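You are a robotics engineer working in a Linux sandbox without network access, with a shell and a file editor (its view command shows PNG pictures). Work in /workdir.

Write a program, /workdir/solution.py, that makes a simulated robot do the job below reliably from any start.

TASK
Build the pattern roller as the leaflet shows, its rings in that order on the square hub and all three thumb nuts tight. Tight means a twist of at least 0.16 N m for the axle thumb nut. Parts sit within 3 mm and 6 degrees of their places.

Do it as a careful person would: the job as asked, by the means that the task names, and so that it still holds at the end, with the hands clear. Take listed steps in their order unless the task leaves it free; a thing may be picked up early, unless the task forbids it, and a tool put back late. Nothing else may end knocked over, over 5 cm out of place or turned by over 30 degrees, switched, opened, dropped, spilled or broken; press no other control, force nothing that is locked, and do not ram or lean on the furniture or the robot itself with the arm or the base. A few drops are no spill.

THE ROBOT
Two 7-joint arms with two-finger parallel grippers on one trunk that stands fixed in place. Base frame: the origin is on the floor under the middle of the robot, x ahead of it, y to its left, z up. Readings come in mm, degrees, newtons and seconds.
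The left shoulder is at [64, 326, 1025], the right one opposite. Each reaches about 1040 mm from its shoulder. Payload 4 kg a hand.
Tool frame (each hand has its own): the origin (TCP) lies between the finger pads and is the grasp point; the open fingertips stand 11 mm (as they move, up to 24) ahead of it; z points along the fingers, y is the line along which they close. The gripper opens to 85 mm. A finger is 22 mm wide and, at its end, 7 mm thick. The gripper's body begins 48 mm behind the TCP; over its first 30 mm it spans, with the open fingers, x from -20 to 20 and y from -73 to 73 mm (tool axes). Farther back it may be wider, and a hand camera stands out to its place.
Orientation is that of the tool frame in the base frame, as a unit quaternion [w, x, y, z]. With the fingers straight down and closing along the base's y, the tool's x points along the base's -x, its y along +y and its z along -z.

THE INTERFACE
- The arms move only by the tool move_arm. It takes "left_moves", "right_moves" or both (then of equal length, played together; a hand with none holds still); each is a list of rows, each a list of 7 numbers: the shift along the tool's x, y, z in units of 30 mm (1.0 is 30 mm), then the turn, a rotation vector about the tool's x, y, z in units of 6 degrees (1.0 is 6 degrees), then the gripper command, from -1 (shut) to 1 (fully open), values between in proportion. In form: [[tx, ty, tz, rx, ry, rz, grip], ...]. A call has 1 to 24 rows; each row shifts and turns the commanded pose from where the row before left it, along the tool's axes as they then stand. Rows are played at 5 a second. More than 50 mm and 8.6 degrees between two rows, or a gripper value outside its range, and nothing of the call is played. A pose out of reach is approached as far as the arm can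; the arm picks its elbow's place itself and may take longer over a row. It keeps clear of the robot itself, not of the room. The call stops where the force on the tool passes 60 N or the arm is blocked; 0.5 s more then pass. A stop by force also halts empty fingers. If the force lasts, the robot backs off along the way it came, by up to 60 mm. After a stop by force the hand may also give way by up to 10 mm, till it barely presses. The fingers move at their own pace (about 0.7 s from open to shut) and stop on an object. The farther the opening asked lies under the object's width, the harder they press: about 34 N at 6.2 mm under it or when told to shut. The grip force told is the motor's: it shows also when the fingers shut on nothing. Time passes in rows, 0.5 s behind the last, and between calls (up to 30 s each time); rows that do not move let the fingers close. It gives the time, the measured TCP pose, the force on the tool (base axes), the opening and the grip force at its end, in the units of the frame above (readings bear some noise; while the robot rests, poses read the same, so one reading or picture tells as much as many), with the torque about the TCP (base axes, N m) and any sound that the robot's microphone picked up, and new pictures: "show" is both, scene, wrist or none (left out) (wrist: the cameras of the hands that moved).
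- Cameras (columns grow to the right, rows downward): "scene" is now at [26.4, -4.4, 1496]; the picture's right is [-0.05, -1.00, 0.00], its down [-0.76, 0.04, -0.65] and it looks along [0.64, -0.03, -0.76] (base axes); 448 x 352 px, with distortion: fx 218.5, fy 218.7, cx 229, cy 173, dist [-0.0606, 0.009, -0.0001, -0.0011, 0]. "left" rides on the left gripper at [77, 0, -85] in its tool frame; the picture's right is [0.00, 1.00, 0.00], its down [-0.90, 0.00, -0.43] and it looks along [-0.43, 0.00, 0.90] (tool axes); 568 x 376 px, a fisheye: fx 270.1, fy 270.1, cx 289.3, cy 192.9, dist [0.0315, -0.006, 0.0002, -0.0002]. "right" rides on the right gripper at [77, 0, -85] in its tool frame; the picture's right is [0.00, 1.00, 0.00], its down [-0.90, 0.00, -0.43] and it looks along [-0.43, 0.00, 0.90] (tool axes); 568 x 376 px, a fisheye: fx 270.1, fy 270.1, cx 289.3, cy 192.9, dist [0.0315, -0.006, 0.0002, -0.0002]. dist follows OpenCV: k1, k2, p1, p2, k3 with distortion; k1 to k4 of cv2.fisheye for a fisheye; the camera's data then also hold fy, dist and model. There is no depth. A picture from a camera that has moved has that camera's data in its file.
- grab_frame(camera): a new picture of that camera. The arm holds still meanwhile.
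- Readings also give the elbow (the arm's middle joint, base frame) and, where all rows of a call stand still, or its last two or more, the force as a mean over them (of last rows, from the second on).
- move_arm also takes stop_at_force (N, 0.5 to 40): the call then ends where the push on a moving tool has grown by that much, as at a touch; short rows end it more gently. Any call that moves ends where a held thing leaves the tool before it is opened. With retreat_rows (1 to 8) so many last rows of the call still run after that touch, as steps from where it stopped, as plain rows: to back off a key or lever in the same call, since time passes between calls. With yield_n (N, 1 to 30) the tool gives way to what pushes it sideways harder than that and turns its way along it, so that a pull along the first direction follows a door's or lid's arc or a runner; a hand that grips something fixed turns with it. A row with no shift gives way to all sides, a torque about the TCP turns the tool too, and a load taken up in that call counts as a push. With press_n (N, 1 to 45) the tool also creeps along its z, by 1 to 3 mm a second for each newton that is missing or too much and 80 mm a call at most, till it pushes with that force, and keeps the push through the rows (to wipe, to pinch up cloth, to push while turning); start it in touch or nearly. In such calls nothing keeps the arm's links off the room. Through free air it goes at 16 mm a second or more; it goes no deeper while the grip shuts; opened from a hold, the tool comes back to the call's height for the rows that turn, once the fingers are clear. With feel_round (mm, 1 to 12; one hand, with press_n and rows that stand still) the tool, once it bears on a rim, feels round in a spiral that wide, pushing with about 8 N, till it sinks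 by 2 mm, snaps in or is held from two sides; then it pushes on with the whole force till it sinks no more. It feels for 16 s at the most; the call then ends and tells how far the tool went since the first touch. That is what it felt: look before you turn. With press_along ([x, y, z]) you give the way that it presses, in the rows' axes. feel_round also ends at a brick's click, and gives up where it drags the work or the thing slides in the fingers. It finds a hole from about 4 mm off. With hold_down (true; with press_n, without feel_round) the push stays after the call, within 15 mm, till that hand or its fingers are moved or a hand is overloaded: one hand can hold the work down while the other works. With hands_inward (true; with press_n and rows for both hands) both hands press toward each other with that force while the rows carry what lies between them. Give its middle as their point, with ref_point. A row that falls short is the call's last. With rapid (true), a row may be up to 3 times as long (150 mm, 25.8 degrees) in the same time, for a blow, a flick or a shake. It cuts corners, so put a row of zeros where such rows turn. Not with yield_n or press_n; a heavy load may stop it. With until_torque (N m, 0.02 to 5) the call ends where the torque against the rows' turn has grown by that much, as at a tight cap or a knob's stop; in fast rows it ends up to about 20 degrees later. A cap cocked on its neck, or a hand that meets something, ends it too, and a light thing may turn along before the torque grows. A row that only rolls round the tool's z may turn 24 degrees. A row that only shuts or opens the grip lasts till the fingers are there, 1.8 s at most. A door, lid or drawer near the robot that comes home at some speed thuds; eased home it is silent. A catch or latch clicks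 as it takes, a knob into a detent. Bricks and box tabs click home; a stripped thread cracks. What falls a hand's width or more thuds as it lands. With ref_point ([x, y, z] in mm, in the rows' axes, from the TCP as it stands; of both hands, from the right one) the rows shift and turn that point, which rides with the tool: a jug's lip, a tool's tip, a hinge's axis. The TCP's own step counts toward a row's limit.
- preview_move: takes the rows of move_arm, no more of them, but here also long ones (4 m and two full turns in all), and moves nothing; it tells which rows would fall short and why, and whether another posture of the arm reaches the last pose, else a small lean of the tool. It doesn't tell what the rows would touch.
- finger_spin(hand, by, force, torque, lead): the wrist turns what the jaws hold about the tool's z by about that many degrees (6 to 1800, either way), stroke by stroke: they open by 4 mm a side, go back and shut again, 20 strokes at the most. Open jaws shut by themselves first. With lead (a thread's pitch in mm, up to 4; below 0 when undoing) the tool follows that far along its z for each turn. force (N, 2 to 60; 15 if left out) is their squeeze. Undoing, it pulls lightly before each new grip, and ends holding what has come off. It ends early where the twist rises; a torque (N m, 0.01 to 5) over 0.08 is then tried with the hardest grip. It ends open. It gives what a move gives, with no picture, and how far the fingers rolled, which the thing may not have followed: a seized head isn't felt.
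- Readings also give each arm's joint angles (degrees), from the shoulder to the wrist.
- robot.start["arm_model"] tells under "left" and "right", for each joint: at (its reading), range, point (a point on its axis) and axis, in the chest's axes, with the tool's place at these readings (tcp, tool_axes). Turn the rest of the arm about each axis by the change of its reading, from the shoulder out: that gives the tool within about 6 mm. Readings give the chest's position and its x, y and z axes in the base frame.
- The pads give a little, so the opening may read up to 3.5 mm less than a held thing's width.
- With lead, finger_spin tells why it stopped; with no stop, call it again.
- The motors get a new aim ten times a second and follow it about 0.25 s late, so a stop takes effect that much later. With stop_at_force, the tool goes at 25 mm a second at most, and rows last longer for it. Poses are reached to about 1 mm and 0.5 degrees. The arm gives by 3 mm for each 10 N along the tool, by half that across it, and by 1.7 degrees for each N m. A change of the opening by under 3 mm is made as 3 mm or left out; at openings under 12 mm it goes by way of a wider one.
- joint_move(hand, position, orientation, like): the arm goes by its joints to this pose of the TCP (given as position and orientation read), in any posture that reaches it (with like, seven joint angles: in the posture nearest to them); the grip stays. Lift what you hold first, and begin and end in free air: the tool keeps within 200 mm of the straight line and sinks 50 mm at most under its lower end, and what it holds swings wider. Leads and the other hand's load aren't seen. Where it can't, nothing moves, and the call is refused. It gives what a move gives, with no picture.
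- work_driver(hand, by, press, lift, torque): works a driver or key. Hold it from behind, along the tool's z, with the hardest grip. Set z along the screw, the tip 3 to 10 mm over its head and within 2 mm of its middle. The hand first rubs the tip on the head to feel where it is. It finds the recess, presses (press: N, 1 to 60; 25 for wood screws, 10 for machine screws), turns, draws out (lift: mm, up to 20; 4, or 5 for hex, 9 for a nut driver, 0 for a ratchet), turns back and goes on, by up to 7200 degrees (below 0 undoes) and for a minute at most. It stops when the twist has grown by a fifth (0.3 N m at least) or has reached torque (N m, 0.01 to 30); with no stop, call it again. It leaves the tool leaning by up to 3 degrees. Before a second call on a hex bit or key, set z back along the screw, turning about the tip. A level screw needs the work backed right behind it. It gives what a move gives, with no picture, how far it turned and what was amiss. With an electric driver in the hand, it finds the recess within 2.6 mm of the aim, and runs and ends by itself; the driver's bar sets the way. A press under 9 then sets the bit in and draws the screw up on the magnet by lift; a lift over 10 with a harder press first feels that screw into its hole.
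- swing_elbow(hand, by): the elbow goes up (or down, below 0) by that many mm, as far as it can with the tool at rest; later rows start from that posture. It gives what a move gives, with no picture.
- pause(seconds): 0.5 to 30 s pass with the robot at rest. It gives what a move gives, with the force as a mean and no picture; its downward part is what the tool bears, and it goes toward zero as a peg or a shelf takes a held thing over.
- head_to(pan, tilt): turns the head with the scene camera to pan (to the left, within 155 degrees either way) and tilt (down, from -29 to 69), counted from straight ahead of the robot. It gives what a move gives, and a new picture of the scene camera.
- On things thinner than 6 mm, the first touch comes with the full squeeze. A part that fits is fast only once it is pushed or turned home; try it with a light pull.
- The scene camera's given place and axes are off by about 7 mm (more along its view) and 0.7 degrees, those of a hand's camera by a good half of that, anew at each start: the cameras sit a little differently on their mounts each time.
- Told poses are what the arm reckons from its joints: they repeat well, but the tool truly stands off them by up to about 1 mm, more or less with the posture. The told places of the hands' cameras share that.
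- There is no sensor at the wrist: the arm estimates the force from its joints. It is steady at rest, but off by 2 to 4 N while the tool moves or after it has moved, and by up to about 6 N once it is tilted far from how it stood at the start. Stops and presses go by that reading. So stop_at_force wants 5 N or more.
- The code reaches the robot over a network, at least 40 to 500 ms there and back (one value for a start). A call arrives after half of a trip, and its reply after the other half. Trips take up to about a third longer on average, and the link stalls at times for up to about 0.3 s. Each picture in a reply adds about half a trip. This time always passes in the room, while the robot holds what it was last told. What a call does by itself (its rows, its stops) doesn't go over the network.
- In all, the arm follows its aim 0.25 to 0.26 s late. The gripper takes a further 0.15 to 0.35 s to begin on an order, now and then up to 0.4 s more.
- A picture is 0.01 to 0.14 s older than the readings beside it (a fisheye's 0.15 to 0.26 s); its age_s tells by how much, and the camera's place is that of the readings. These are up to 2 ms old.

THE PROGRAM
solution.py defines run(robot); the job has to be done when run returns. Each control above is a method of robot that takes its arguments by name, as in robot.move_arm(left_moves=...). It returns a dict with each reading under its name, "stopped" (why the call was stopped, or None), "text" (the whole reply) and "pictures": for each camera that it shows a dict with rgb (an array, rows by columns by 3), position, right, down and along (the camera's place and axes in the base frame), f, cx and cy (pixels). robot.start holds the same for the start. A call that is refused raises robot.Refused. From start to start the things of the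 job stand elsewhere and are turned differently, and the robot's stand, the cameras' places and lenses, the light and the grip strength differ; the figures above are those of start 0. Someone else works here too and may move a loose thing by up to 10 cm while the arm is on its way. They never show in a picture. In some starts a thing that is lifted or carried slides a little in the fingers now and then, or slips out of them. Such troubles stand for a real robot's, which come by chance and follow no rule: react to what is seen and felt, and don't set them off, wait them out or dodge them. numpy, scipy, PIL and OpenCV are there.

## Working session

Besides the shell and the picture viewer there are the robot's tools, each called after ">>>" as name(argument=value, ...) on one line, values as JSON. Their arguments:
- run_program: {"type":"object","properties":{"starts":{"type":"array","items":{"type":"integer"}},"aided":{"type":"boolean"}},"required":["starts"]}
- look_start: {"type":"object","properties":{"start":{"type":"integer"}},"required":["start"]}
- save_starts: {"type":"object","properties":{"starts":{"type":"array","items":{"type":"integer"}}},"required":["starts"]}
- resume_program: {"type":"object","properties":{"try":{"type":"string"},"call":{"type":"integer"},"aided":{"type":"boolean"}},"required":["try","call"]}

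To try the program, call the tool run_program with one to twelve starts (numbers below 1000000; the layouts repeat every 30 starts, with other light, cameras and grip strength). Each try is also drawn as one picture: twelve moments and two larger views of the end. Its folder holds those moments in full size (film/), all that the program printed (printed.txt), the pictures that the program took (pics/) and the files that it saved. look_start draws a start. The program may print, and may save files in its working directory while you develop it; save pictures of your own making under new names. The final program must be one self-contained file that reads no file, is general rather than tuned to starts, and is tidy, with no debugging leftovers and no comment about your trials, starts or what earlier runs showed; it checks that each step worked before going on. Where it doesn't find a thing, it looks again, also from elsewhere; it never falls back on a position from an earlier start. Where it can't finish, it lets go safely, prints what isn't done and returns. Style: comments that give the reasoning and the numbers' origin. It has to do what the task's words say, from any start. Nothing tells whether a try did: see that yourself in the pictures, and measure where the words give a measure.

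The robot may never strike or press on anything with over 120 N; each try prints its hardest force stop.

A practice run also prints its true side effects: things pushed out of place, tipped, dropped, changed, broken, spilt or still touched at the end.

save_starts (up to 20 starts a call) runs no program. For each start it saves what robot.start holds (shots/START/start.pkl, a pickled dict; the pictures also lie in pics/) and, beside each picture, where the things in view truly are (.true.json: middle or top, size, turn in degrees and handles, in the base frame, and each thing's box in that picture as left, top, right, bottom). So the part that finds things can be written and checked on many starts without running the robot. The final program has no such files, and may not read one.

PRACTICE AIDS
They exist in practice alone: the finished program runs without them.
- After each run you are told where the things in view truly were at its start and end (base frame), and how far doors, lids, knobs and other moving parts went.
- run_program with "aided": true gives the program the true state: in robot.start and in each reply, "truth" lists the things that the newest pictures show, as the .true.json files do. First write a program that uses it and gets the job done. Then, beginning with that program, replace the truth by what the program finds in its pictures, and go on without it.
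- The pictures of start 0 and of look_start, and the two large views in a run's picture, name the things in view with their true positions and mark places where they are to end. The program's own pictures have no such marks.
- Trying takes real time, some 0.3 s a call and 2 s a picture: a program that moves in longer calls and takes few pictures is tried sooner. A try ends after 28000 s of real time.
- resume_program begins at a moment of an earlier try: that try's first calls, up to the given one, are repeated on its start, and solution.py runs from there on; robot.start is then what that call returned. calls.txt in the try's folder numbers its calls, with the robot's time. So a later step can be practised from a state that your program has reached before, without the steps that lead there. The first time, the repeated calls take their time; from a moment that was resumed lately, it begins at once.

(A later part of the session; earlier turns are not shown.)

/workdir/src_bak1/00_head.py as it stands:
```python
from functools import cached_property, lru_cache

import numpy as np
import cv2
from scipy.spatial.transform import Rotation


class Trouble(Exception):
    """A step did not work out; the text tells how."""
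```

```bash
cd /workdir && cat src/00_head.py src/10_geom.py src/15_parts.py src/17_hand.py
```

```text
import re
from contextlib import suppress
from functools import cached_property, lru_cache, partial
from itertools import product

import numpy as np
import cv2
from scipy.spatial.transform import Rotation


class Trouble(Exception):
    """A step did not work out; the text tells how."""


# ---------------------------------------------------------------- poses (4 x 4, mm and degrees)

EX, EY, EZ = np.eye(3)


def turn(vector):
    """Rotation matrix of a rotation vector in degrees."""
    return cv2.Rodrigues(np.radians(np.asarray(vector, float)))[0]


def turn_vector(R):
    return np.degrees(Rotation.from_matrix(R).as_rotvec())


def pose(p=(0, 0, 0), R=np.eye(3)):
    T = np.eye(4)
    T[:3, :3], T[:3, 3] = R, p
    return T


def inv(T):
    return pose(-T[:3, 3] @ T[:3, :3], T[:3, :3].T)


def apply(T, points):
    return np.asarray(points, float) @ T[:3, :3].T + T[:3, 3]


def shift(x=0.0, y=0.0, z=0.0):
    return pose((x, y, z))


def spin(degrees, axis=EZ):
    return pose(R=turn(degrees * axis))


def norm(v):
    return float(np.linalg.norm(v))


def unit(v):
    return np.asarray(v, float) / (norm(v) + 1e-12)


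def wrap(angle, period=360.0):
    return (angle + period / 2) % period - period / 2


def heading(v):
    return float(np.degrees(np.arctan2(v[1], v[0])))


def angle_between(a, b):
    return float(np.degrees(np.arccos(np.clip(unit(a) @ unit(b), -1, 1))))


def tip_onto(a, b):
    """The smallest rotation that takes direction a to direction b."""
    axis = np.cross(a, b)
    if norm(axis) < 1e-9:
        axis = np.cross(a, EX if abs(a[0]) < 0.9 else EY)
    return turn(unit(axis) * angle_between(a, b))


def about(point, R):
    """The motion that turns things by R about a point."""
    return pose(point - R @ point, R)


# ---------------------------------------------------------------- shapes

def circle(radius, x=0.0, y=0.0, sides=40):
    a = np.arange(sides) * 2 * np.pi / sides
    return np.c_[x + radius * np.cos(a), y + radius * np.sin(a)]


def rectangle(x0, x1, y0, y1):
    return np.array([[x0, y0], [x1, y0], [x1, y1], [x0, y1]], float)


def square(side, x=0.0, y=0.0):
    return rectangle(x - side / 2, x + side / 2, y - side / 2, y + side / 2)


class Solid:
    """A convex body between a lower and an upper outline (anticlockwise), or a hole of that form."""

    def __init__(self, outline, z0, z1, upper=None, place=np.eye(4), hole=False):
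        upper = outline if upper is None else upper
        self.form, self.place, n = (outline, z0, z1, upper), place, len(outline)
        self.lo = apply(place, np.c_[outline, np.full(n, z0)])
        self.hi = apply(place, np.c_[upper, np.full(n, z1)])
        self.hole = hole
        sides = np.cross(np.roll(self.lo, -1, 0) - self.lo, self.hi - self.lo)
        sides /= np.linalg.norm(sides, axis=1, keepdims=True)
        self.normals = np.vstack([sides, -place[:3, 2], place[:3, 2]])
        self.offsets = np.sum(self.normals * np.vstack([self.lo, self.lo[0], self.hi[0]]), 1)
        self.corners = np.vstack([self.lo, self.hi])
        self.middle = self.corners.mean(0)

    def moved(self, motion):
        return Solid(*self.form, motion @ self.place)

    @cached_property
    def skin(self):
        """Points all over the surface, in cells of 5 mm: too close for a finger to fit between them."""
        def filled(a, b):
            return np.linspace(a, b, int(np.linalg.norm(b - a, axis=-1).max() / 4) + 2)
        rims = np.array([self.lo, self.hi])
        lo, hi = filled(rims, np.roll(rims, -1, 1)).swapaxes(0, 1).reshape(2, -1, 3)
        points = np.vstack([self.lo, self.hi] + [filled(a, b).reshape(-1, 3) for a, b in
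                                                 ((lo, hi), (lo, lo.mean(0)), (hi, hi.mean(0)))])
        return points[np.unique(np.floor(points / 5), axis=0, return_index=True)[1]]

    def edges(self):
        """Each edge as start, end and the normals of the two faces that meet in it."""
        n = len(self.lo)
        for i in range(n):
            j = (i + 1) % n
            side = self.normals[i]
            if self.hole:
                yield self.lo[i], self.lo[j], self.normals[n], self.normals[n]
                yield self.hi[i], self.hi[j], self.normals[n + 1], self.normals[n + 1]
            else:
                yield self.lo[i], self.lo[j], self.normals[n], side
                yield self.hi[i], self.hi[j], self.normals[n + 1], side
                yield self.lo[j], self.hi[j], side, self.normals[j]

    def distance(self, points):
        """Signed distance to the surface; near corners it errs on the small, safe side."""
        return (points @ self.normals.T - self.offsets).max(-1)

    def hides(self, eye, points, margin):
        """Which points this body, grown by the margin, covers as seen from the eye."""
        room = self.offsets + margin - self.normals @ eye
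        rate = (points - eye) @ self.normals.T
        t = room / np.where(np.abs(rate) < 1e-9, 1e-9, rate)
        enter = np.where(rate <= -1e-9, t, 0.0).max(1)
        leave = np.where(rate > -1e-9, t, 1.0).min(1)
        return enter < np.minimum(leave, 1.0)

    def passes(self, eye, points, margin):
        """Which points the eye sees clean through this hole, narrowed by the margin."""
        through = np.full(len(points), margin > 0)
        for normal, offset in zip(self.normals[-2:], self.offsets[-2:]):
            t = (offset - normal @ eye) / ((points - eye) @ normal + 1e-9)
            through &= ((eye + t[:, None] * (points - eye)) @ self.normals[:-2].T < self.offsets[:-2] - margin).all(1)
        return through


class Shape:
    """Solids and holes, with points along all edges that a picture could show."""

    def __init__(self, *solids, spacing=1.2):
        self.solids, self.holes = [s for s in solids if not s.hole], [s for s in solids if s.hole]
        rows = []
        for number, solid in enumerate(solids):
            for a, b, n1, n2 in solid.edges():
                count = max(1, int(norm(b - a) / spacing))
                for t in (np.arange(count) + 0.5) / count:
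                    rows.append(np.r_[a + t * (b - a), unit(b - a), n1, n2, solid.hole, number])
        rows = np.array(rows).reshape(-1, 14)
        # Edges that touch or lie inside another solid are not on the surface's outline.
        for number, solid in enumerate(solids):
            if not solid.hole:
                buried = solid.distance(rows[:, :3] + 0.3 * (rows[:, 6:9] + rows[:, 9:12])) < -0.05
                rows = rows[~buried | (rows[:, 13] == number) | (rows[:, 12] > 0)]
        self.points, self.tangents, self.n1, self.n2 = np.split(rows[:, :12], 4, axis=1)
        self.on_hole, self.owner = rows[:, 12] > 0, rows[:, 13].astype(int)
        self.crease = self.on_hole | (np.sum(self.n1 * self.n2, 1) < 0.7)
        self.corners = np.vstack([solid.corners for solid in self.solids])
        self.known = {}
        self.middle = (self.corners.min(0) + self.corners.max(0)) / 2
        self.radius = np.linalg.norm(self.corners - self.middle, axis=1).max()

    @cached_property
    def skin(self):
        return np.vstack([solid.skin for solid in self.solids])

    @cached_property
    def core(self):
        """Points well within the material, where a picture has the part's own colour."""
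        points = np.vstack([s.middle + 0.8 * (s.skin - s.middle) for s in self.solids])
        for hole in self.holes:
            points = points[hole.distance(points) > 1]
        return points[::max(1, len(points) // 80)]

    def distance(self, points):
        return np.min([s.distance(points) for s in self.solids], 0)

    def hides(self, eye, points, margin):
        hidden = np.zeros(len(points), bool)
        for solid in self.solids:
            hidden |= solid.hides(eye, points, margin)
        for hole in self.holes:
            hidden &= ~hole.passes(eye, points, margin)
        return hidden

    def seen(self, eye):
        """Numbers of the edge points that show from the eye: outlines and creases, unless covered."""
        view = eye - self.points
        front1, front2 = np.sum(view * self.n1, 1) > 0, np.sum(view * self.n2, 1) > 0
        index = np.flatnonzero((front1 != front2) | (front1 & self.crease))
        return index[~self.hides(eye, self.points[index], -0.25)]

    def seen_from(self, eye):
        """Some 50 of the points that show, for a rough search; eyes within about 10 degrees share one answer."""
        key = tuple(np.round(unit(eye - self.middle) * 5))
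            index = self.seen(self.middle + 300 * unit(key))
            self.known[key] = index[::max(1, len(index) // 50)]


# ---------------------------------------------------------------- the kit

TABLE, BOARD = 740.0, 748.0
BOARD_SIZE = np.array([280.0, 260.0])
TIE, RING_AXLE, FOAM_AXLE = (0.0, 0.0), (65.0, 29.0), (65.0, -29.0)
POSTS = (TIE, RING_AXLE, FOAM_AXLE)


def rod(radius, z0, z1, x=0.0, y=0.0, upper=None, **options):
    sides = 40 if radius > 10 else 20
    top = None if upper is None else circle(upper, x, y, sides)
    return Solid(circle(radius, x, y, sides), z0, z1, top, **options)


def base_outline():
    round_all = np.vstack([circle(23.9, *post) for post in POSTS]).astype(np.float32)
    return cv2.convexHull(round_all, clockwise=False)[:, 0].astype(float)


ALONG_HANDLE = pose((0, 0, 15), turn(90 * EY))
SHAPES = {
    "board": Shape(Solid(square(1) * BOARD_SIZE, 0, BOARD - TABLE), spacing=6),
    "frame": Shape(Solid(base_outline(), 0, 5), Solid(square(11.6), 5, 102), rod(4.9, 5, 104, *RING_AXLE),
                   rod(4.9, 5, 104, *FOAM_AXLE), *[rod(3.95, 102, 126.5, *post) for post in POSTS]),
    "sleeve": Shape(rod(13, 0, 35), rod(8.6, 0, 35, hole=True)),
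    "bush": Shape(rod(14, 0, 8), rod(8.9, 8, 21), rod(5.2, 0, 21, hole=True)),
    "hub": Shape(rod(19, 0, 4), Solid(square(20), 4, 100), rod(5.3, 0, 100, hole=True)),
    "leaf": Shape(rod(28.5, 0, 24), Solid(square(20.6), 0, 24, hole=True)),
    "flower": Shape(rod(28.5, 0, 28), Solid(square(20.6), 0, 28, hole=True)),
    "spacer": Shape(rod(22, 0, 8), Solid(square(20.6), 0, 8, hole=True)),
    "foam": Shape(rod(24, 0, 3.5, upper=27.5), rod(27.5, 3.5, 80.5), rod(27.5, 80.5, 84, upper=24),
                  rod(9.1, 0, 84, hole=True)),
    "handle": Shape(Solid(square(26), 0, 30), Solid(square(12.6), 0, 30, hole=True),
                    rod(4, 13, 33, place=ALONG_HANDLE), rod(11, 33, 45, upper=14.5, place=ALONG_HANDLE),
                    rod(14.5, 45, 108, place=ALONG_HANDLE), rod(14.5, 108, 118, upper=10.5, place=ALONG_HANDLE)),
    "plate": Shape(Solid(rectangle(51, 79, -44, 44), 0, 6), Solid(rectangle(-14, 51, -14, 14), 0, 6),
                   *[rod(4.7, 0, 6, *post, hole=True) for post in POSTS]),
    "nut": Shape(rod(13.7, 0, 14), rod(4.1, 0, 14, hole=True)),
}
# What is fixed on the left and the right board: two pegs and a cup; two pegs and two rails.
FIXTURES = (Shape(rod(7.5, 8, 21, 96, 88.5), rod(4.5, 8, 21, 100, 5), rod(12.5, 8, 23, -95, -85)),
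            Shape(rod(7.2, 8, 21, -40, 95), rod(7.2, 8, 21, -40, 30), Solid(rectangle(25, 37, 34, 86), 8, 16),
                  Solid(rectangle(96, 108, 7, 113), 8, 16)))


class Kind:
    """What is known of one kind of part. Its own z is the axis of its bore, with z = 0 at its foot.

    tints: the ranges of its colour against the table's, see tints().
    tilts: how far its axis may be from upright where it lies; about 90 is on its side.
    fold: how many turns about the axis look alike (0 for round). flips: it is the same upside down.
    """

    def __init__(self, name, count, tints, tilts, fold=0, flips=True, shape=None):
        self.name, self.count, self.tilts, self.fold, self.flips = name, count, tilts, fold, flips
        self.low, self.high = np.array(tints, float).T
        self.shape = shape or SHAPES[name]
        self.height = self.shape.corners[:, 2].max()


ANY, GREY = (-3, 3), ((-0.1, 0.2), (-0.14, 0.14))
KINDS = {kind.name: kind for kind in (
    Kind("frame", 1, ((0.35, 3), (-0.45, 0.08), ANY), (0,), 1, False),
    Kind("foam", 1, ((-0.02, 0.24), (-1.2, -0.16), (-0.3, 3)), (0, 14, 90)),
    Kind("leaf", 2, ((-3, -0.22), (-3, -0.15), ANY), (0, 15, 90), 4),
    Kind("flower", 1, ((0.4, 3), (0.04, 3), ANY), (0, 15, 90), 4),
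    Kind("sleeve", 2, ((-3, 0.0), (0.12, 3), ANY), (0, 22, 90)),
    Kind("plate", 1, ((0.35, 3), (-0.45, 0.08), ANY), (0,), 1),
    Kind("handle", 1, ((0.28, 0.8), (-1.5, -0.33), ANY), (0, 90), 1),
    Kind("nut", 3, ((0.05, 0.55), (-3, -0.4), ANY), (0, 25, 47, 90)),
    Kind("spacer", 2, (*GREY, (-3, -0.15)), (0, 18), 4),
    Kind("bush", 2, (*GREY, (0.08, 3)), (0, 27, 111, 180), 0, False),
    Kind("hub", 1, (*GREY, ANY), (0, 95), 4, False))}


@lru_cache(None)
def squeezed_foam(gap):
    """The foam between fingers that close along its x: it turns oval over all its length."""
    narrow, shape = [gap / 55, 1], SHAPES["foam"]
    solids = [Solid(s.form[0] * narrow, *s.form[1:3], s.form[3] * narrow, hole=s.hole)
              for s in shape.solids + shape.holes]
    return Kind("foam", 1, (ANY,) * 3, (0,), shape=Shape(*solids))


# ---------------------------------------------------------------- the hand

CAMERA = pose((77, 0, -85), np.array([[0, 1, 0], [-0.90259, 0, -0.43051], [-0.43051, 0, 0.90259]]).T)
WRIST = 309.5


def tip_ahead(gap):
    """How far the fingertips stand ahead of the TCP: they swing on links of 57.5 mm (11 mm open, 24 shut)."""
    return np.sqrt(57.5 ** 2 - (gap / 2 - 5.7) ** 2) - 33.0


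def leaning(azimuth, lean):
    """Tool axes with the fingers leaning out from straight down toward the azimuth, camera on top."""
    return turn(azimuth * EZ) @ turn(-lean * EY) @ np.diag([1.0, -1.0, -1.0])


@lru_cache(None)
def hand_solids(gap):
    """The hand in the tool frame: two pads first, then the fingers' links, then all behind the palm."""
    half, tip = gap / 2, tip_ahead(gap)
    links = [(11, tip - 37.5, (half, half + 7.5), tip, (half, half + 7.5)),
             (11, tip - 37.5, (half + 3, half + 18), tip - 8, (half + 3, half + 12)),
             (13.5, tip - 58, (half + 1, half + 32), tip - 34, (half + 1, half + 23)),
             (19.5, -80, (6, 20), tip - 40, (half + 1, half + 13)),
             (14, -92, (25, 71 - 0.15 * half), tip - 52, (half + 15, half + 33))]
    solids = [Solid(rectangle(-x, x, *back), z0, z1, rectangle(-x, x, *front), spin(side))
              for x, z0, back, z1, front in links for side in (0, 180)]
    palm = Solid(rectangle(-22, 22, -38, 38), -90, -50, rectangle(-16, 16, -24, 24))
    return solids + [palm, Solid(circle(39, sides=12), -140, -88), Solid(circle(46, sides=12), -340, -140),
                     Solid(rectangle(-58, -30, -21, 21), -123, -83), Solid(square(30), -29, 0, place=CAMERA),
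                     Solid(rectangle(30, 72, -46, 46), -165, -140)]
```

```bash
cd /workdir && cat src/26_find.py src/30_arm.py
```

```text
# ---------------------------------------------------------------- finding the parts

SURE, DOUBTFUL = 0.68, 0.48


class Part:
    def __init__(self, kind, place, score=1.0):
        self.kind, self.pose, self.score = kind, place, score

    @property
    def middle(self):
        return apply(self.pose, self.kind.shape.middle)

    @property
    def skin(self):
        return apply(self.pose, self.kind.shape.skin)

    def overlaps(self, other):
        inside = other.kind.shape.distance(apply(inv(other.pose) @ self.pose, self.kind.shape.core)) < 0
        return inside.mean() > 0.15


def by_score(part):
    return part.score


def ground(boards, points, grown=0.0):
    """The height of the table or the board under each point."""
    level = np.full(points.shape[:-1], TABLE)
    for board in boards:
        local = (points[..., :2] - board[:2, 3]) @ board[:2, :2]
        level[np.all(np.abs(local) < BOARD_SIZE / 2 + grown, -1)] = BOARD
    return level


def attitudes(kind, tilt):
    """Turns of a part with its axis at this tilt, so close together that its rim moves 7 mm between them."""
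    count = int(np.ceil(2 * np.pi * kind.shape.radius / 7))
    if tilt % 180 == 0:
        yaws = np.linspace(0, 360 / kind.fold, min(count // kind.fold, 3 if kind.fold > 1 else 48),
                           endpoint=False) if kind.fold else [0]
    else:
        sweep = 180 if tilt == 90 and kind.flips and kind.fold != 1 else 360
        yaws = np.linspace(0, sweep, max(6, int(count * np.sin(np.radians(tilt)) * sweep / 360)), endpoint=False)
    return [turn(yaw * EZ) @ turn(tilt * EX) for yaw in yaws]


def best_views(views, point, count):
    """The nearest pictures that show the point and 25 mm round it, and then those that show a part of that."""
    around = point + np.c_[circle(25, sides=8), np.zeros(8)]
    shown = [view.shows(view.pixels(around)).mean() for view in views]
    order = np.argsort([norm(view.eye - point) / (share + 1e-3) for view, share in zip(views, shown)])
    return [views[k] for k in order[:count] if shown[k] > 0.3]


def likely_cells(views, kind, cells):
    """Of the cells (x, y, ground level), those over which the pictures have the part's colour and some edges."""
    width = min(kind.shape.radius, 22) * 0.6
    colour, edges, count = np.zeros((3, len(cells)))
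    points = cells + min(kind.height, 40) / 2 * EZ
    for view in views:
        distance = np.linalg.norm(points - view.eye, axis=1)
        index = view.cells(view.pixels(points))
        weight = view.free.take(index) * (distance < 560) / distance ** 2
        blur = width * view.f[0] / (view.eye[2] - TABLE)
        colour += weight * cv2.GaussianBlur(view.coloured(kind), (0, 0), blur).take(index)
        edges += weight * cv2.GaussianBlur(view.edge_maps.max(0), (0, 0), blur).take(index)
        count += weight
    return cells[(colour > 0.16 * count) & (edges > 0.09 * count)]


def rough_places(views, kind, tilts, cells, boards):
    """Tries the part in each attitude with its middle over each cell; gives the scores and poses, best first.

    The cells are taken in tiles of 48 mm, within which the part shows the same edges and
    its picture moves in proportion.
    """
    shape, found = kind.shape, []
    turns = [R for tilt in tilts for R in attitudes(kind, tilt)]
    tiles, tile_of = np.unique(cells[:, :2] // 48, axis=0, return_inverse=True)
    for number in range(len(tiles)):
        here = cells[tile_of.ravel() == number]
        centre = here.mean(0)
        chosen = best_views(views, centre + 10 * EZ, 4)
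        for R in turns if chosen else ():
            corners = (shape.corners - shape.middle) @ R.T
            feet = corners[np.argsort(corners[:, 2])[:len(corners) // 2:4]]
            rest = (ground(boards, here[:, None] + feet, -3.0) - feet[:, 2]).max(1)
            # The plate lies on rails, 8 mm above its board.
            middles = np.vstack([np.c_[here[:, :2], rest + lift] for lift in ((0, 8) if kind.name == "plate" else (0,))])
            place = pose(middles.mean(0) - R @ shape.middle, R)
            total, count = np.zeros((2, len(middles)))
            for view in chosen:
                index = shape.seen_from(apply(inv(place), view.eye))
                points = apply(place, shape.points[index])
                steps = np.concatenate([np.zeros((1, len(index), 3)), np.eye(3)[:, None] + 0 * points,
                                        [shape.tangents[index] @ R.T]])
                pixels = view.pixels(points + steps)
                slopes, pixels = pixels[1:] - pixels[0], pixels[0]
                way = np.round(np.arctan2(slopes[3, :, 0], -slopes[3, :, 1]) * 8 / np.pi).astype(int) % 8
                index = view.cells(pixels + np.tensordot(middles - middles.mean(0), slopes[:3], 1))
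                shown = view.free.take(index)
                total += (view.edge_maps.take(index + way * view.free.size) * shown).mean(1)
                count += shown.mean(1)
            score = total / (count + 0.3)
            found.append((score.max(), shift(*(middles[score.argmax()] - middles.mean(0))) @ place))
    return sorted(found, key=lambda entry: -entry[0])


def agreement(views, kind, place, covers=()):
    """How well the pictures bear the part out: the shares of its edges and of its colour that are there."""
    shape, edges, colour = kind.shape, [], []
    for view in views:
        index, pixels, normals = edge_points(view, shape, view.back @ place,
                                             [(other, view.back @ at) for other, at in covers])
        if len(index) < 12:
            continue
        offset, strength = find_edges(view, pixels, normals, 2)
        edges.append(np.clip((strength - 3) / 7, 0, 1) * np.exp(-0.5 * (offset / 0.8) ** 2))
        inner = view.pixels(apply(place, shape.core))
        tint = tints(sample(view.smooth, inner), view.white)
        colour.append(np.all((tint > kind.low) & (tint < kind.high), 1)[view.shows(inner)])
    if not edges:
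        return 0.0, 0.0
    return np.concatenate(edges).mean(), np.r_[np.concatenate(colour), 0].mean()


def settle(views, kind, place, covers, spread):
    """The part's pose from a rough one. A square bore may be turned any way, so that is searched between two fits."""
    if kind.name == "frame":
        spread = (*spread[:2], 0.5, 0, 0, spread[5])
    place = fit_pose(views, kind.shape, place, spread, covers, (7, 5, 3))
    if kind.fold == 4:
        place = max((place @ spin(a) for a in range(0, 90, 15)), key=lambda p: agreement(views, kind, p, covers)[0])
    return fit_pose(views, kind.shape, place, spread, covers, (4, 3, 2, 2))


def table_cells(boards, middle=(730, 0), reach=(260, 640)):
    """Places 4 mm apart where a part may lie, each with the level of the ground there."""
    x, y = (np.arange(m - r, m + r + 1, 4.0) for m, r in zip(middle, reach))
    cells = np.dstack(np.meshgrid(x, y, [0.0])).reshape(-1, 3)
    cells[:, 2] = ground(boards, cells)
    return cells


def score_of(views, kind, place, covers=()):
    """From 0 to 1: right poses get 0.6 or more, wrong ones seldom over 0.5."""
    edges, colour = agreement(views, kind, place, covers)
    return edges * min(1.0, 0.4 + colour)


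def covers_of(parts, point):
    """The parts that stand near enough to the point to hide something there."""
    return [(part.kind.shape, part.pose) for part in parts if norm(part.middle - point) < part.kind.shape.radius + 90]


def judged(views, kind, place, others, spread=(4, 4, 4, 10, 10, 10)):
    """The part fitted near a rough pose, with a score from 0 to 1.

    A free fit can tilt to suit faint edges, so a part that nearly stands is also tried plumb, which is likelier.
    The white bush is tried on both ends: on its flange it can pass for one on its neck, but not the other way.
    """
    middle = apply(place, kind.shape.middle)
    views, covers = best_views(views, middle, 4), covers_of(others, middle)
    fits = [settle(views, kind, place, covers, spread)]
    place = place if abs(place[2, 2]) > 0.85 else fits[0]
    if abs(place[2, 2]) > 0.85 and kind.name != "frame":
        for end in (1, -1) if kind.name == "bush" else (np.sign(place[2, 2]),):
            plumb = about(apply(place, kind.shape.middle), tip_onto(place[:3, 2], end * EZ)) @ place
            fits.append(settle(views, kind, plumb, covers, np.multiply(spread, (1, 1, 1, 0, 0, 1))))
    return max((Part(kind, fit, score_of(views, kind, fit, covers)) for fit in fits),
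               key=lambda part: part.score + 0.02 * (abs(part.pose[2, 2]) > 0.9999) - 0.1 * (part.pose[2, 2] < -0.85))


def find_kind(views, kind, count, cells, boards, others):
    """Up to so many parts of one kind, beside the others that are known. Upright ones are sought first."""
    found, candidates = [], []
    cells = likely_cells(views, kind, cells)
    for tilt in kind.tilts:
        sure = [part for part in found if part.score > SURE]
        if len(sure) >= count:
            break
        for part in others + sure:
            cells = cells[part.kind.shape.distance(apply(inv(part.pose), cells + 4 * EZ)) > 6]
        # Each promising spot gets its three best attitudes fitted.
        spots = []
        for _, place in rough_places(views, kind, [tilt], cells, boards)[:40]:
            middle = apply(place, kind.shape.middle)
            near = [spot for spot in spots if norm(middle - spot[0]) < 15]
            if not near and len(spots) < count - len(sure) + 2:
                spots.append([middle, place])
            elif near and len(near[0]) < (4 if tilt % 180 and len(spots) < 3 else 2):
                near[0].append(place)
        candidates += [judged(views, kind, place, others + sure) for spot in spots for place in spot[1:]]
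        found = []
        for part in sorted(candidates, key=by_score, reverse=True):
            if not any(part.overlaps(other) or other.overlaps(part) for other in others + found):
                found.append(part)
    return [part for part in found if part.score > DOUBTFUL][:count]


def toppled(bush):
    """How a bush that is let go leaning comes to rest: it tips onto its flange, its side or its neck."""
    axis, skin = bush.pose[:3, 2], bush.skin
    swing = min(np.array([0, 111, 180]) - angle_between(axis, EZ), key=abs)
    return about(skin[skin[:, 2].argmin()], turn(swing * unit(np.cross(EZ, axis)))) @ bush.pose


def at_rest(part, boards):
    """The part's pose without the fit's small errors: it can't sink into the ground, nor stand nearly upright on it."""
    shape, place = part.kind.shape, part.pose
    if part.kind.flips and place[2, 2] < -0.5:
        place = place @ shift(z=part.kind.height) @ spin(180, EX)
    level, axis = np.ptp(ground(boards, apply(place, shape.corners))) == 0, place[:3, 2]
    if angle_between(axis, np.sign(axis[2]) * EZ) < (5 if level else 3):
        place = about(part.middle, tip_onto(axis, np.sign(axis[2]) * EZ)) @ place
    points = apply(place, shape.skin)
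    rise = (ground(boards, points, -2.0) - points[:, 2]).max()
    # What hangs higher than the fit's error rests on a peg, a rail or a post.
    return shift(z=rise * (rise > -1.8)) @ place


# ---------------------------------------------------------------- the arms

# Elbow up and wrist joints in mid-range, with the hand leaning out and its camera on top.
POSTURE = [0, 30, -10, 100, 10, 25, 0]
# Whatever travels stays above this height: the frame's threads, the tallest things there, end at 867.
CLEAR = 882.0


def camera_at(place, azimuth, lean):
    """The tool's pose that puts its camera at this place."""
    return pose(place, leaning(azimuth, lean) @ CAMERA[:3, :3]) @ inv(CAMERA)


def at_height(tool, z):
    return shift(z=z - tool[2, 3]) @ tool


class Arm:
    """One arm. Each move counts from the last reading, so errors do not add up."""

    def __init__(self, robot, name):
        self.robot, self.name = robot, name
        self.side = 1 if name == "left" else -1
        self.shoulder = np.array([64.0, 326.0 * self.side, 1025.0])
        self.home = camera_at((570, 330 * self.side, 1080), 0, 30)
        self.mount, self.white = np.eye(4), None
        self.opening = 85.0
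        self.load, self.in_hand, self.held_gap = None, np.eye(4), 0.0
        self.read(robot.start)

    def read(self, reply):
        w, x, y, z = reply[self.name + "_orientation"]
        self.pose = pose(reply[self.name + "_position"], Rotation.from_quat([x, y, z, w]).as_matrix())
        self.force = np.array(reply[self.name + "_ft_force"], float)
        self.torque = np.array(reply[self.name + "_ft_torque"], float)
        self.gap, self.squeeze = reply[self.name + "_finger_gap"], reply[self.name + "_grip_force"]
        self.joints = np.array(reply[self.name + "_joint angles"], float)
        self.reply = reply

    def rows_through(self, poses, step, swing_step):
        """The rows that lead through the poses, and for each row the number of the pose that it heads for."""
        rows, aims, here = [], [], self.pose
        for number, there in enumerate(poses):
            travel = there[:3, 3] - here[:3, 3]
            swing = turn_vector(here[:3, :3].T @ there[:3, :3])
            count = max(1, int(np.ceil(max(norm(travel) / step, norm(swing) / swing_step) - 1e-6)))
            for k in range(count):
                axes = here[:3, :3] @ turn(swing * k / count)
                rows.append([*(travel @ axes / count / 30), *(swing / count / 6), self.opening / 42.5 - 1])
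                aims.append(number)
            here = there
        return np.array(rows).tolist(), aims

    def can(self, *poses):
        """Whether the arm gets through these poses without changing its posture."""
        rows, _ = self.rows_through(poses, 400.0, 60.0)
        return "fall short" not in self.robot.preview_move(**{self.name + "_moves": rows})["text"]

    def move(self, *poses, step=40.0, picture=False, pardons=8, **options):
        """Goes through the poses in straight lines; tells whether it did so without a stop."""
        # The fisheye's picture is a quarter of a second old, so the hand first rests for two rows.
        rows, aims = self.rows_through(poses + poses[-1:] * 2 * picture, step, 8.0)
        for first in range(0, len(rows), 24):
            show = {"show": "wrist"} if picture and first + 24 >= len(rows) else {}
            self.read(self.robot.move_arm(**{self.name + "_moves": rows[first:first + 24]}, **show, **options))
            stop = self.reply["stopped"] or ""
            # The foam yields so easily that the pads often feel it gone while they still have it.
            if "left the tool" in stop and self.holds_foam and pardons:
                row = re.search(r"row (\d+)", stop)
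                aim = min(aims[first + int(row[1]) - 1 if row else first], len(poses) - 1)
                return self.move(*poses[aim:], step=step, picture=picture, pardons=pardons - 1, **options)
            if stop:
                return False
        return True

    def go(self, *poses, **options):
        """A move through free air, which must arrive."""
        if not self.move(*poses, **options):
            raise Trouble(f"the {self.name} arm was stopped: {self.reply['stopped']}")
        error = inv(poses[-1]) @ self.pose
        if norm(error[:3, 3]) > 5 or norm(turn_vector(error[:3, :3])) > 3:
            raise Trouble(f"the {self.name} arm fell short")

    def jump(self, goal):
        """Goes by the joints, which unwinds the wrist. Where that is too much at once, it goes part of the way first."""
        x, y, z, w = Rotation.from_matrix(goal[:3, :3]).as_quat().tolist()
        for share in (1, 0.5, 1, 0.25, 0.5, 1):
            like = self.joints + share * (POSTURE - self.joints)
            try:
                self.read(self.robot.joint_move(hand=self.name, position=goal[:3, 3].tolist(),
                                                orientation=[w, x, y, z], like=like.tolist()))
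            except self.robot.Refused:
                print('refused',share,self.joints)
                continue
            if share == 1:
                break
        if norm(self.pose[:3, 3] - goal[:3, 3]) > 30:
            raise Trouble(f"the {self.name} arm finds no way")

    def open_to(self, opening, rows=1):
        self.opening = float(np.clip(opening, 0, 85))
        self.move(*[self.pose] * rows)

    @property
    def holds_foam(self):
        return bool(self.load) and self.load.kind.name == "foam"

    def holds(self):
        """Fingers that lose a hard part close further. Whether they have the foam, only a picture tells."""
        return self.holds_foam or self.gap > self.held_gap - 3

    def check_load(self):
        if not self.holds():
            raise Trouble(f"the {self.load.kind.name} has slipped out of the fingers")

    def view(self):
        reply = self.reply if self.name in self.reply.get("pictures", {}) else self.robot.grab_frame(camera=self.name)
        view = View(reply["pictures"][self.name], self.gap, self.mount)
        view.white = self.white
        return view

    def level(self, *poses):
        """The height of the TCP at which hand and load stay above CLEAR while they turn through these poses."""
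        points = [solid.corners for solid in hand_solids(0)]
        if self.load:
            points.append(apply(self.in_hand, self.load.kind.shape.corners))
        turns = [a[:3, :3] @ turn(k / 6 * turn_vector(a[:3, :3].T @ b[:3, :3]))
                 for a, b in zip(poses, poses[1:]) for k in range(7)]
        return CLEAR - min((np.vstack(points) @ R[2]).min() for R in turns)

    def rise(self):
        level = self.level(self.pose, self.pose)
        if self.pose[2, 3] < level - 3:
            self.go(at_height(self.pose, level))

    def low_route(self, goal, tops):
        """A way to the goal that keeps hand and load just above what stands there: what slips then falls least."""
        start, points = self.pose, np.vstack([solid.skin[::3] for solid in hand_solids(round(self.gap))[:14]])
        points = np.vstack([points, apply(self.in_hand, self.load.kind.shape.skin)])
        travel, swing = (goal - start)[:3, 3] * [1, 1, 0], turn_vector(start[:3, :3].T @ goal[:3, :3])
        count = int(max(norm(travel) / 25, norm(swing) / 6)) + 1
        route = [pose(start[:3, 3] + k * travel, start[:3, :3] @ turn(k * swing)) for k in np.linspace(0, 1, count + 1)]
        lifts = [(lookup(tops, at) + 14 - at[:, 2]).max() for at in (apply(tool, points) for tool in route)]
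        # Each place is passed at the height that its neighbours need too, and a climb is never undone.
        lifts = np.maximum.accumulate([max(0, *lifts[max(k - 1, 0):k + 2]) for k in range(count + 1)])
        return [shift(z=lift) @ tool for lift, tool in zip(lifts, route)]

    def travel(self, goal, then=(), tops=None, **options):
        """Up, across and down to the goal, in a posture from which the poses after it can be reached too."""
        for attempt in range(3):
            via = [self.home] if attempt == 1 else []
            level = self.level(self.pose, *via, goal)
            route = [at_height(p, max(level, p[2, 3])) for p in (self.pose, *via, goal)]
            if attempt == 0 and tops is not None:
                route = [at_height(p, min(p[2, 3], route[-1][2, 3])) for p in self.low_route(goal, tops)]
            if self.can(*route[:-1:len(route) // 12 + 1], route[-1], goal, *then):
                return self.go(*route, goal, **options)
            if attempt == 1:
                self.park()
                self.jump(pose(self.home[:3, 3] + 60 * EZ, goal[:3, :3]))
        raise Trouble(f"the {self.name} arm can't reach there")

    def park(self):
        """Goes home, out of the other arm's way, and unwinds the wrist if it has wound up."""
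        self.rise()
        home = at_height(self.home, max(self.home[2, 3], self.level(self.pose, self.home)))
        if not self.can(home):
            self.move(pose(home[:3, 3] + 60 * EZ, self.pose[:3, :3]))
        elif self.move(home) and np.abs(self.joints[[4, 6]]).max() < 75:
            return
        self.jump(home)

    def strain(self, tools):
        """How awkward tool poses are for this arm; infinite where it can't hold them, there or at CLEAR above."""
        tcp, along = tools[..., :3, 3], tools[..., :3, 2]
        wrist = tcp - WRIST * along - self.shoulder
        flat = np.linalg.norm(wrist[..., :2], axis=-1)
        near, far = np.hypot(flat, wrist[..., 2]), np.hypot(flat, wrist[..., 2] + CLEAR + 25 - tcp[..., 2])
        # The hand's roll from the pose with the camera on the far side; the last joint gives 175 degrees.
        side, out = tools[..., :2, 1], tcp[..., :2] - self.shoulder[:2]
        roll = np.abs(wrap(np.degrees(np.arctan2(side[..., 1], side[..., 0]) - np.arctan2(out[..., 1], out[..., 0])) + 90))
        cost = (roll / 100) ** 2 + (np.maximum(far - 650, 0) / 60) ** 2 + (np.maximum(380 - near, 0) / 80) ** 2
        # The other arm waits 330 mm out on its side. Stretched, an arm measures 733 mm to the wrist; folded, 245.
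        across = -self.side * tcp[..., 1]
        possible = (far < 712) & (near > 300) & (roll < 140) & (along[..., 2] < -0.3) & (across < 170)
        return np.where(possible, cost + (np.maximum(across - 60, 0) / 80) ** 2, np.inf)
```

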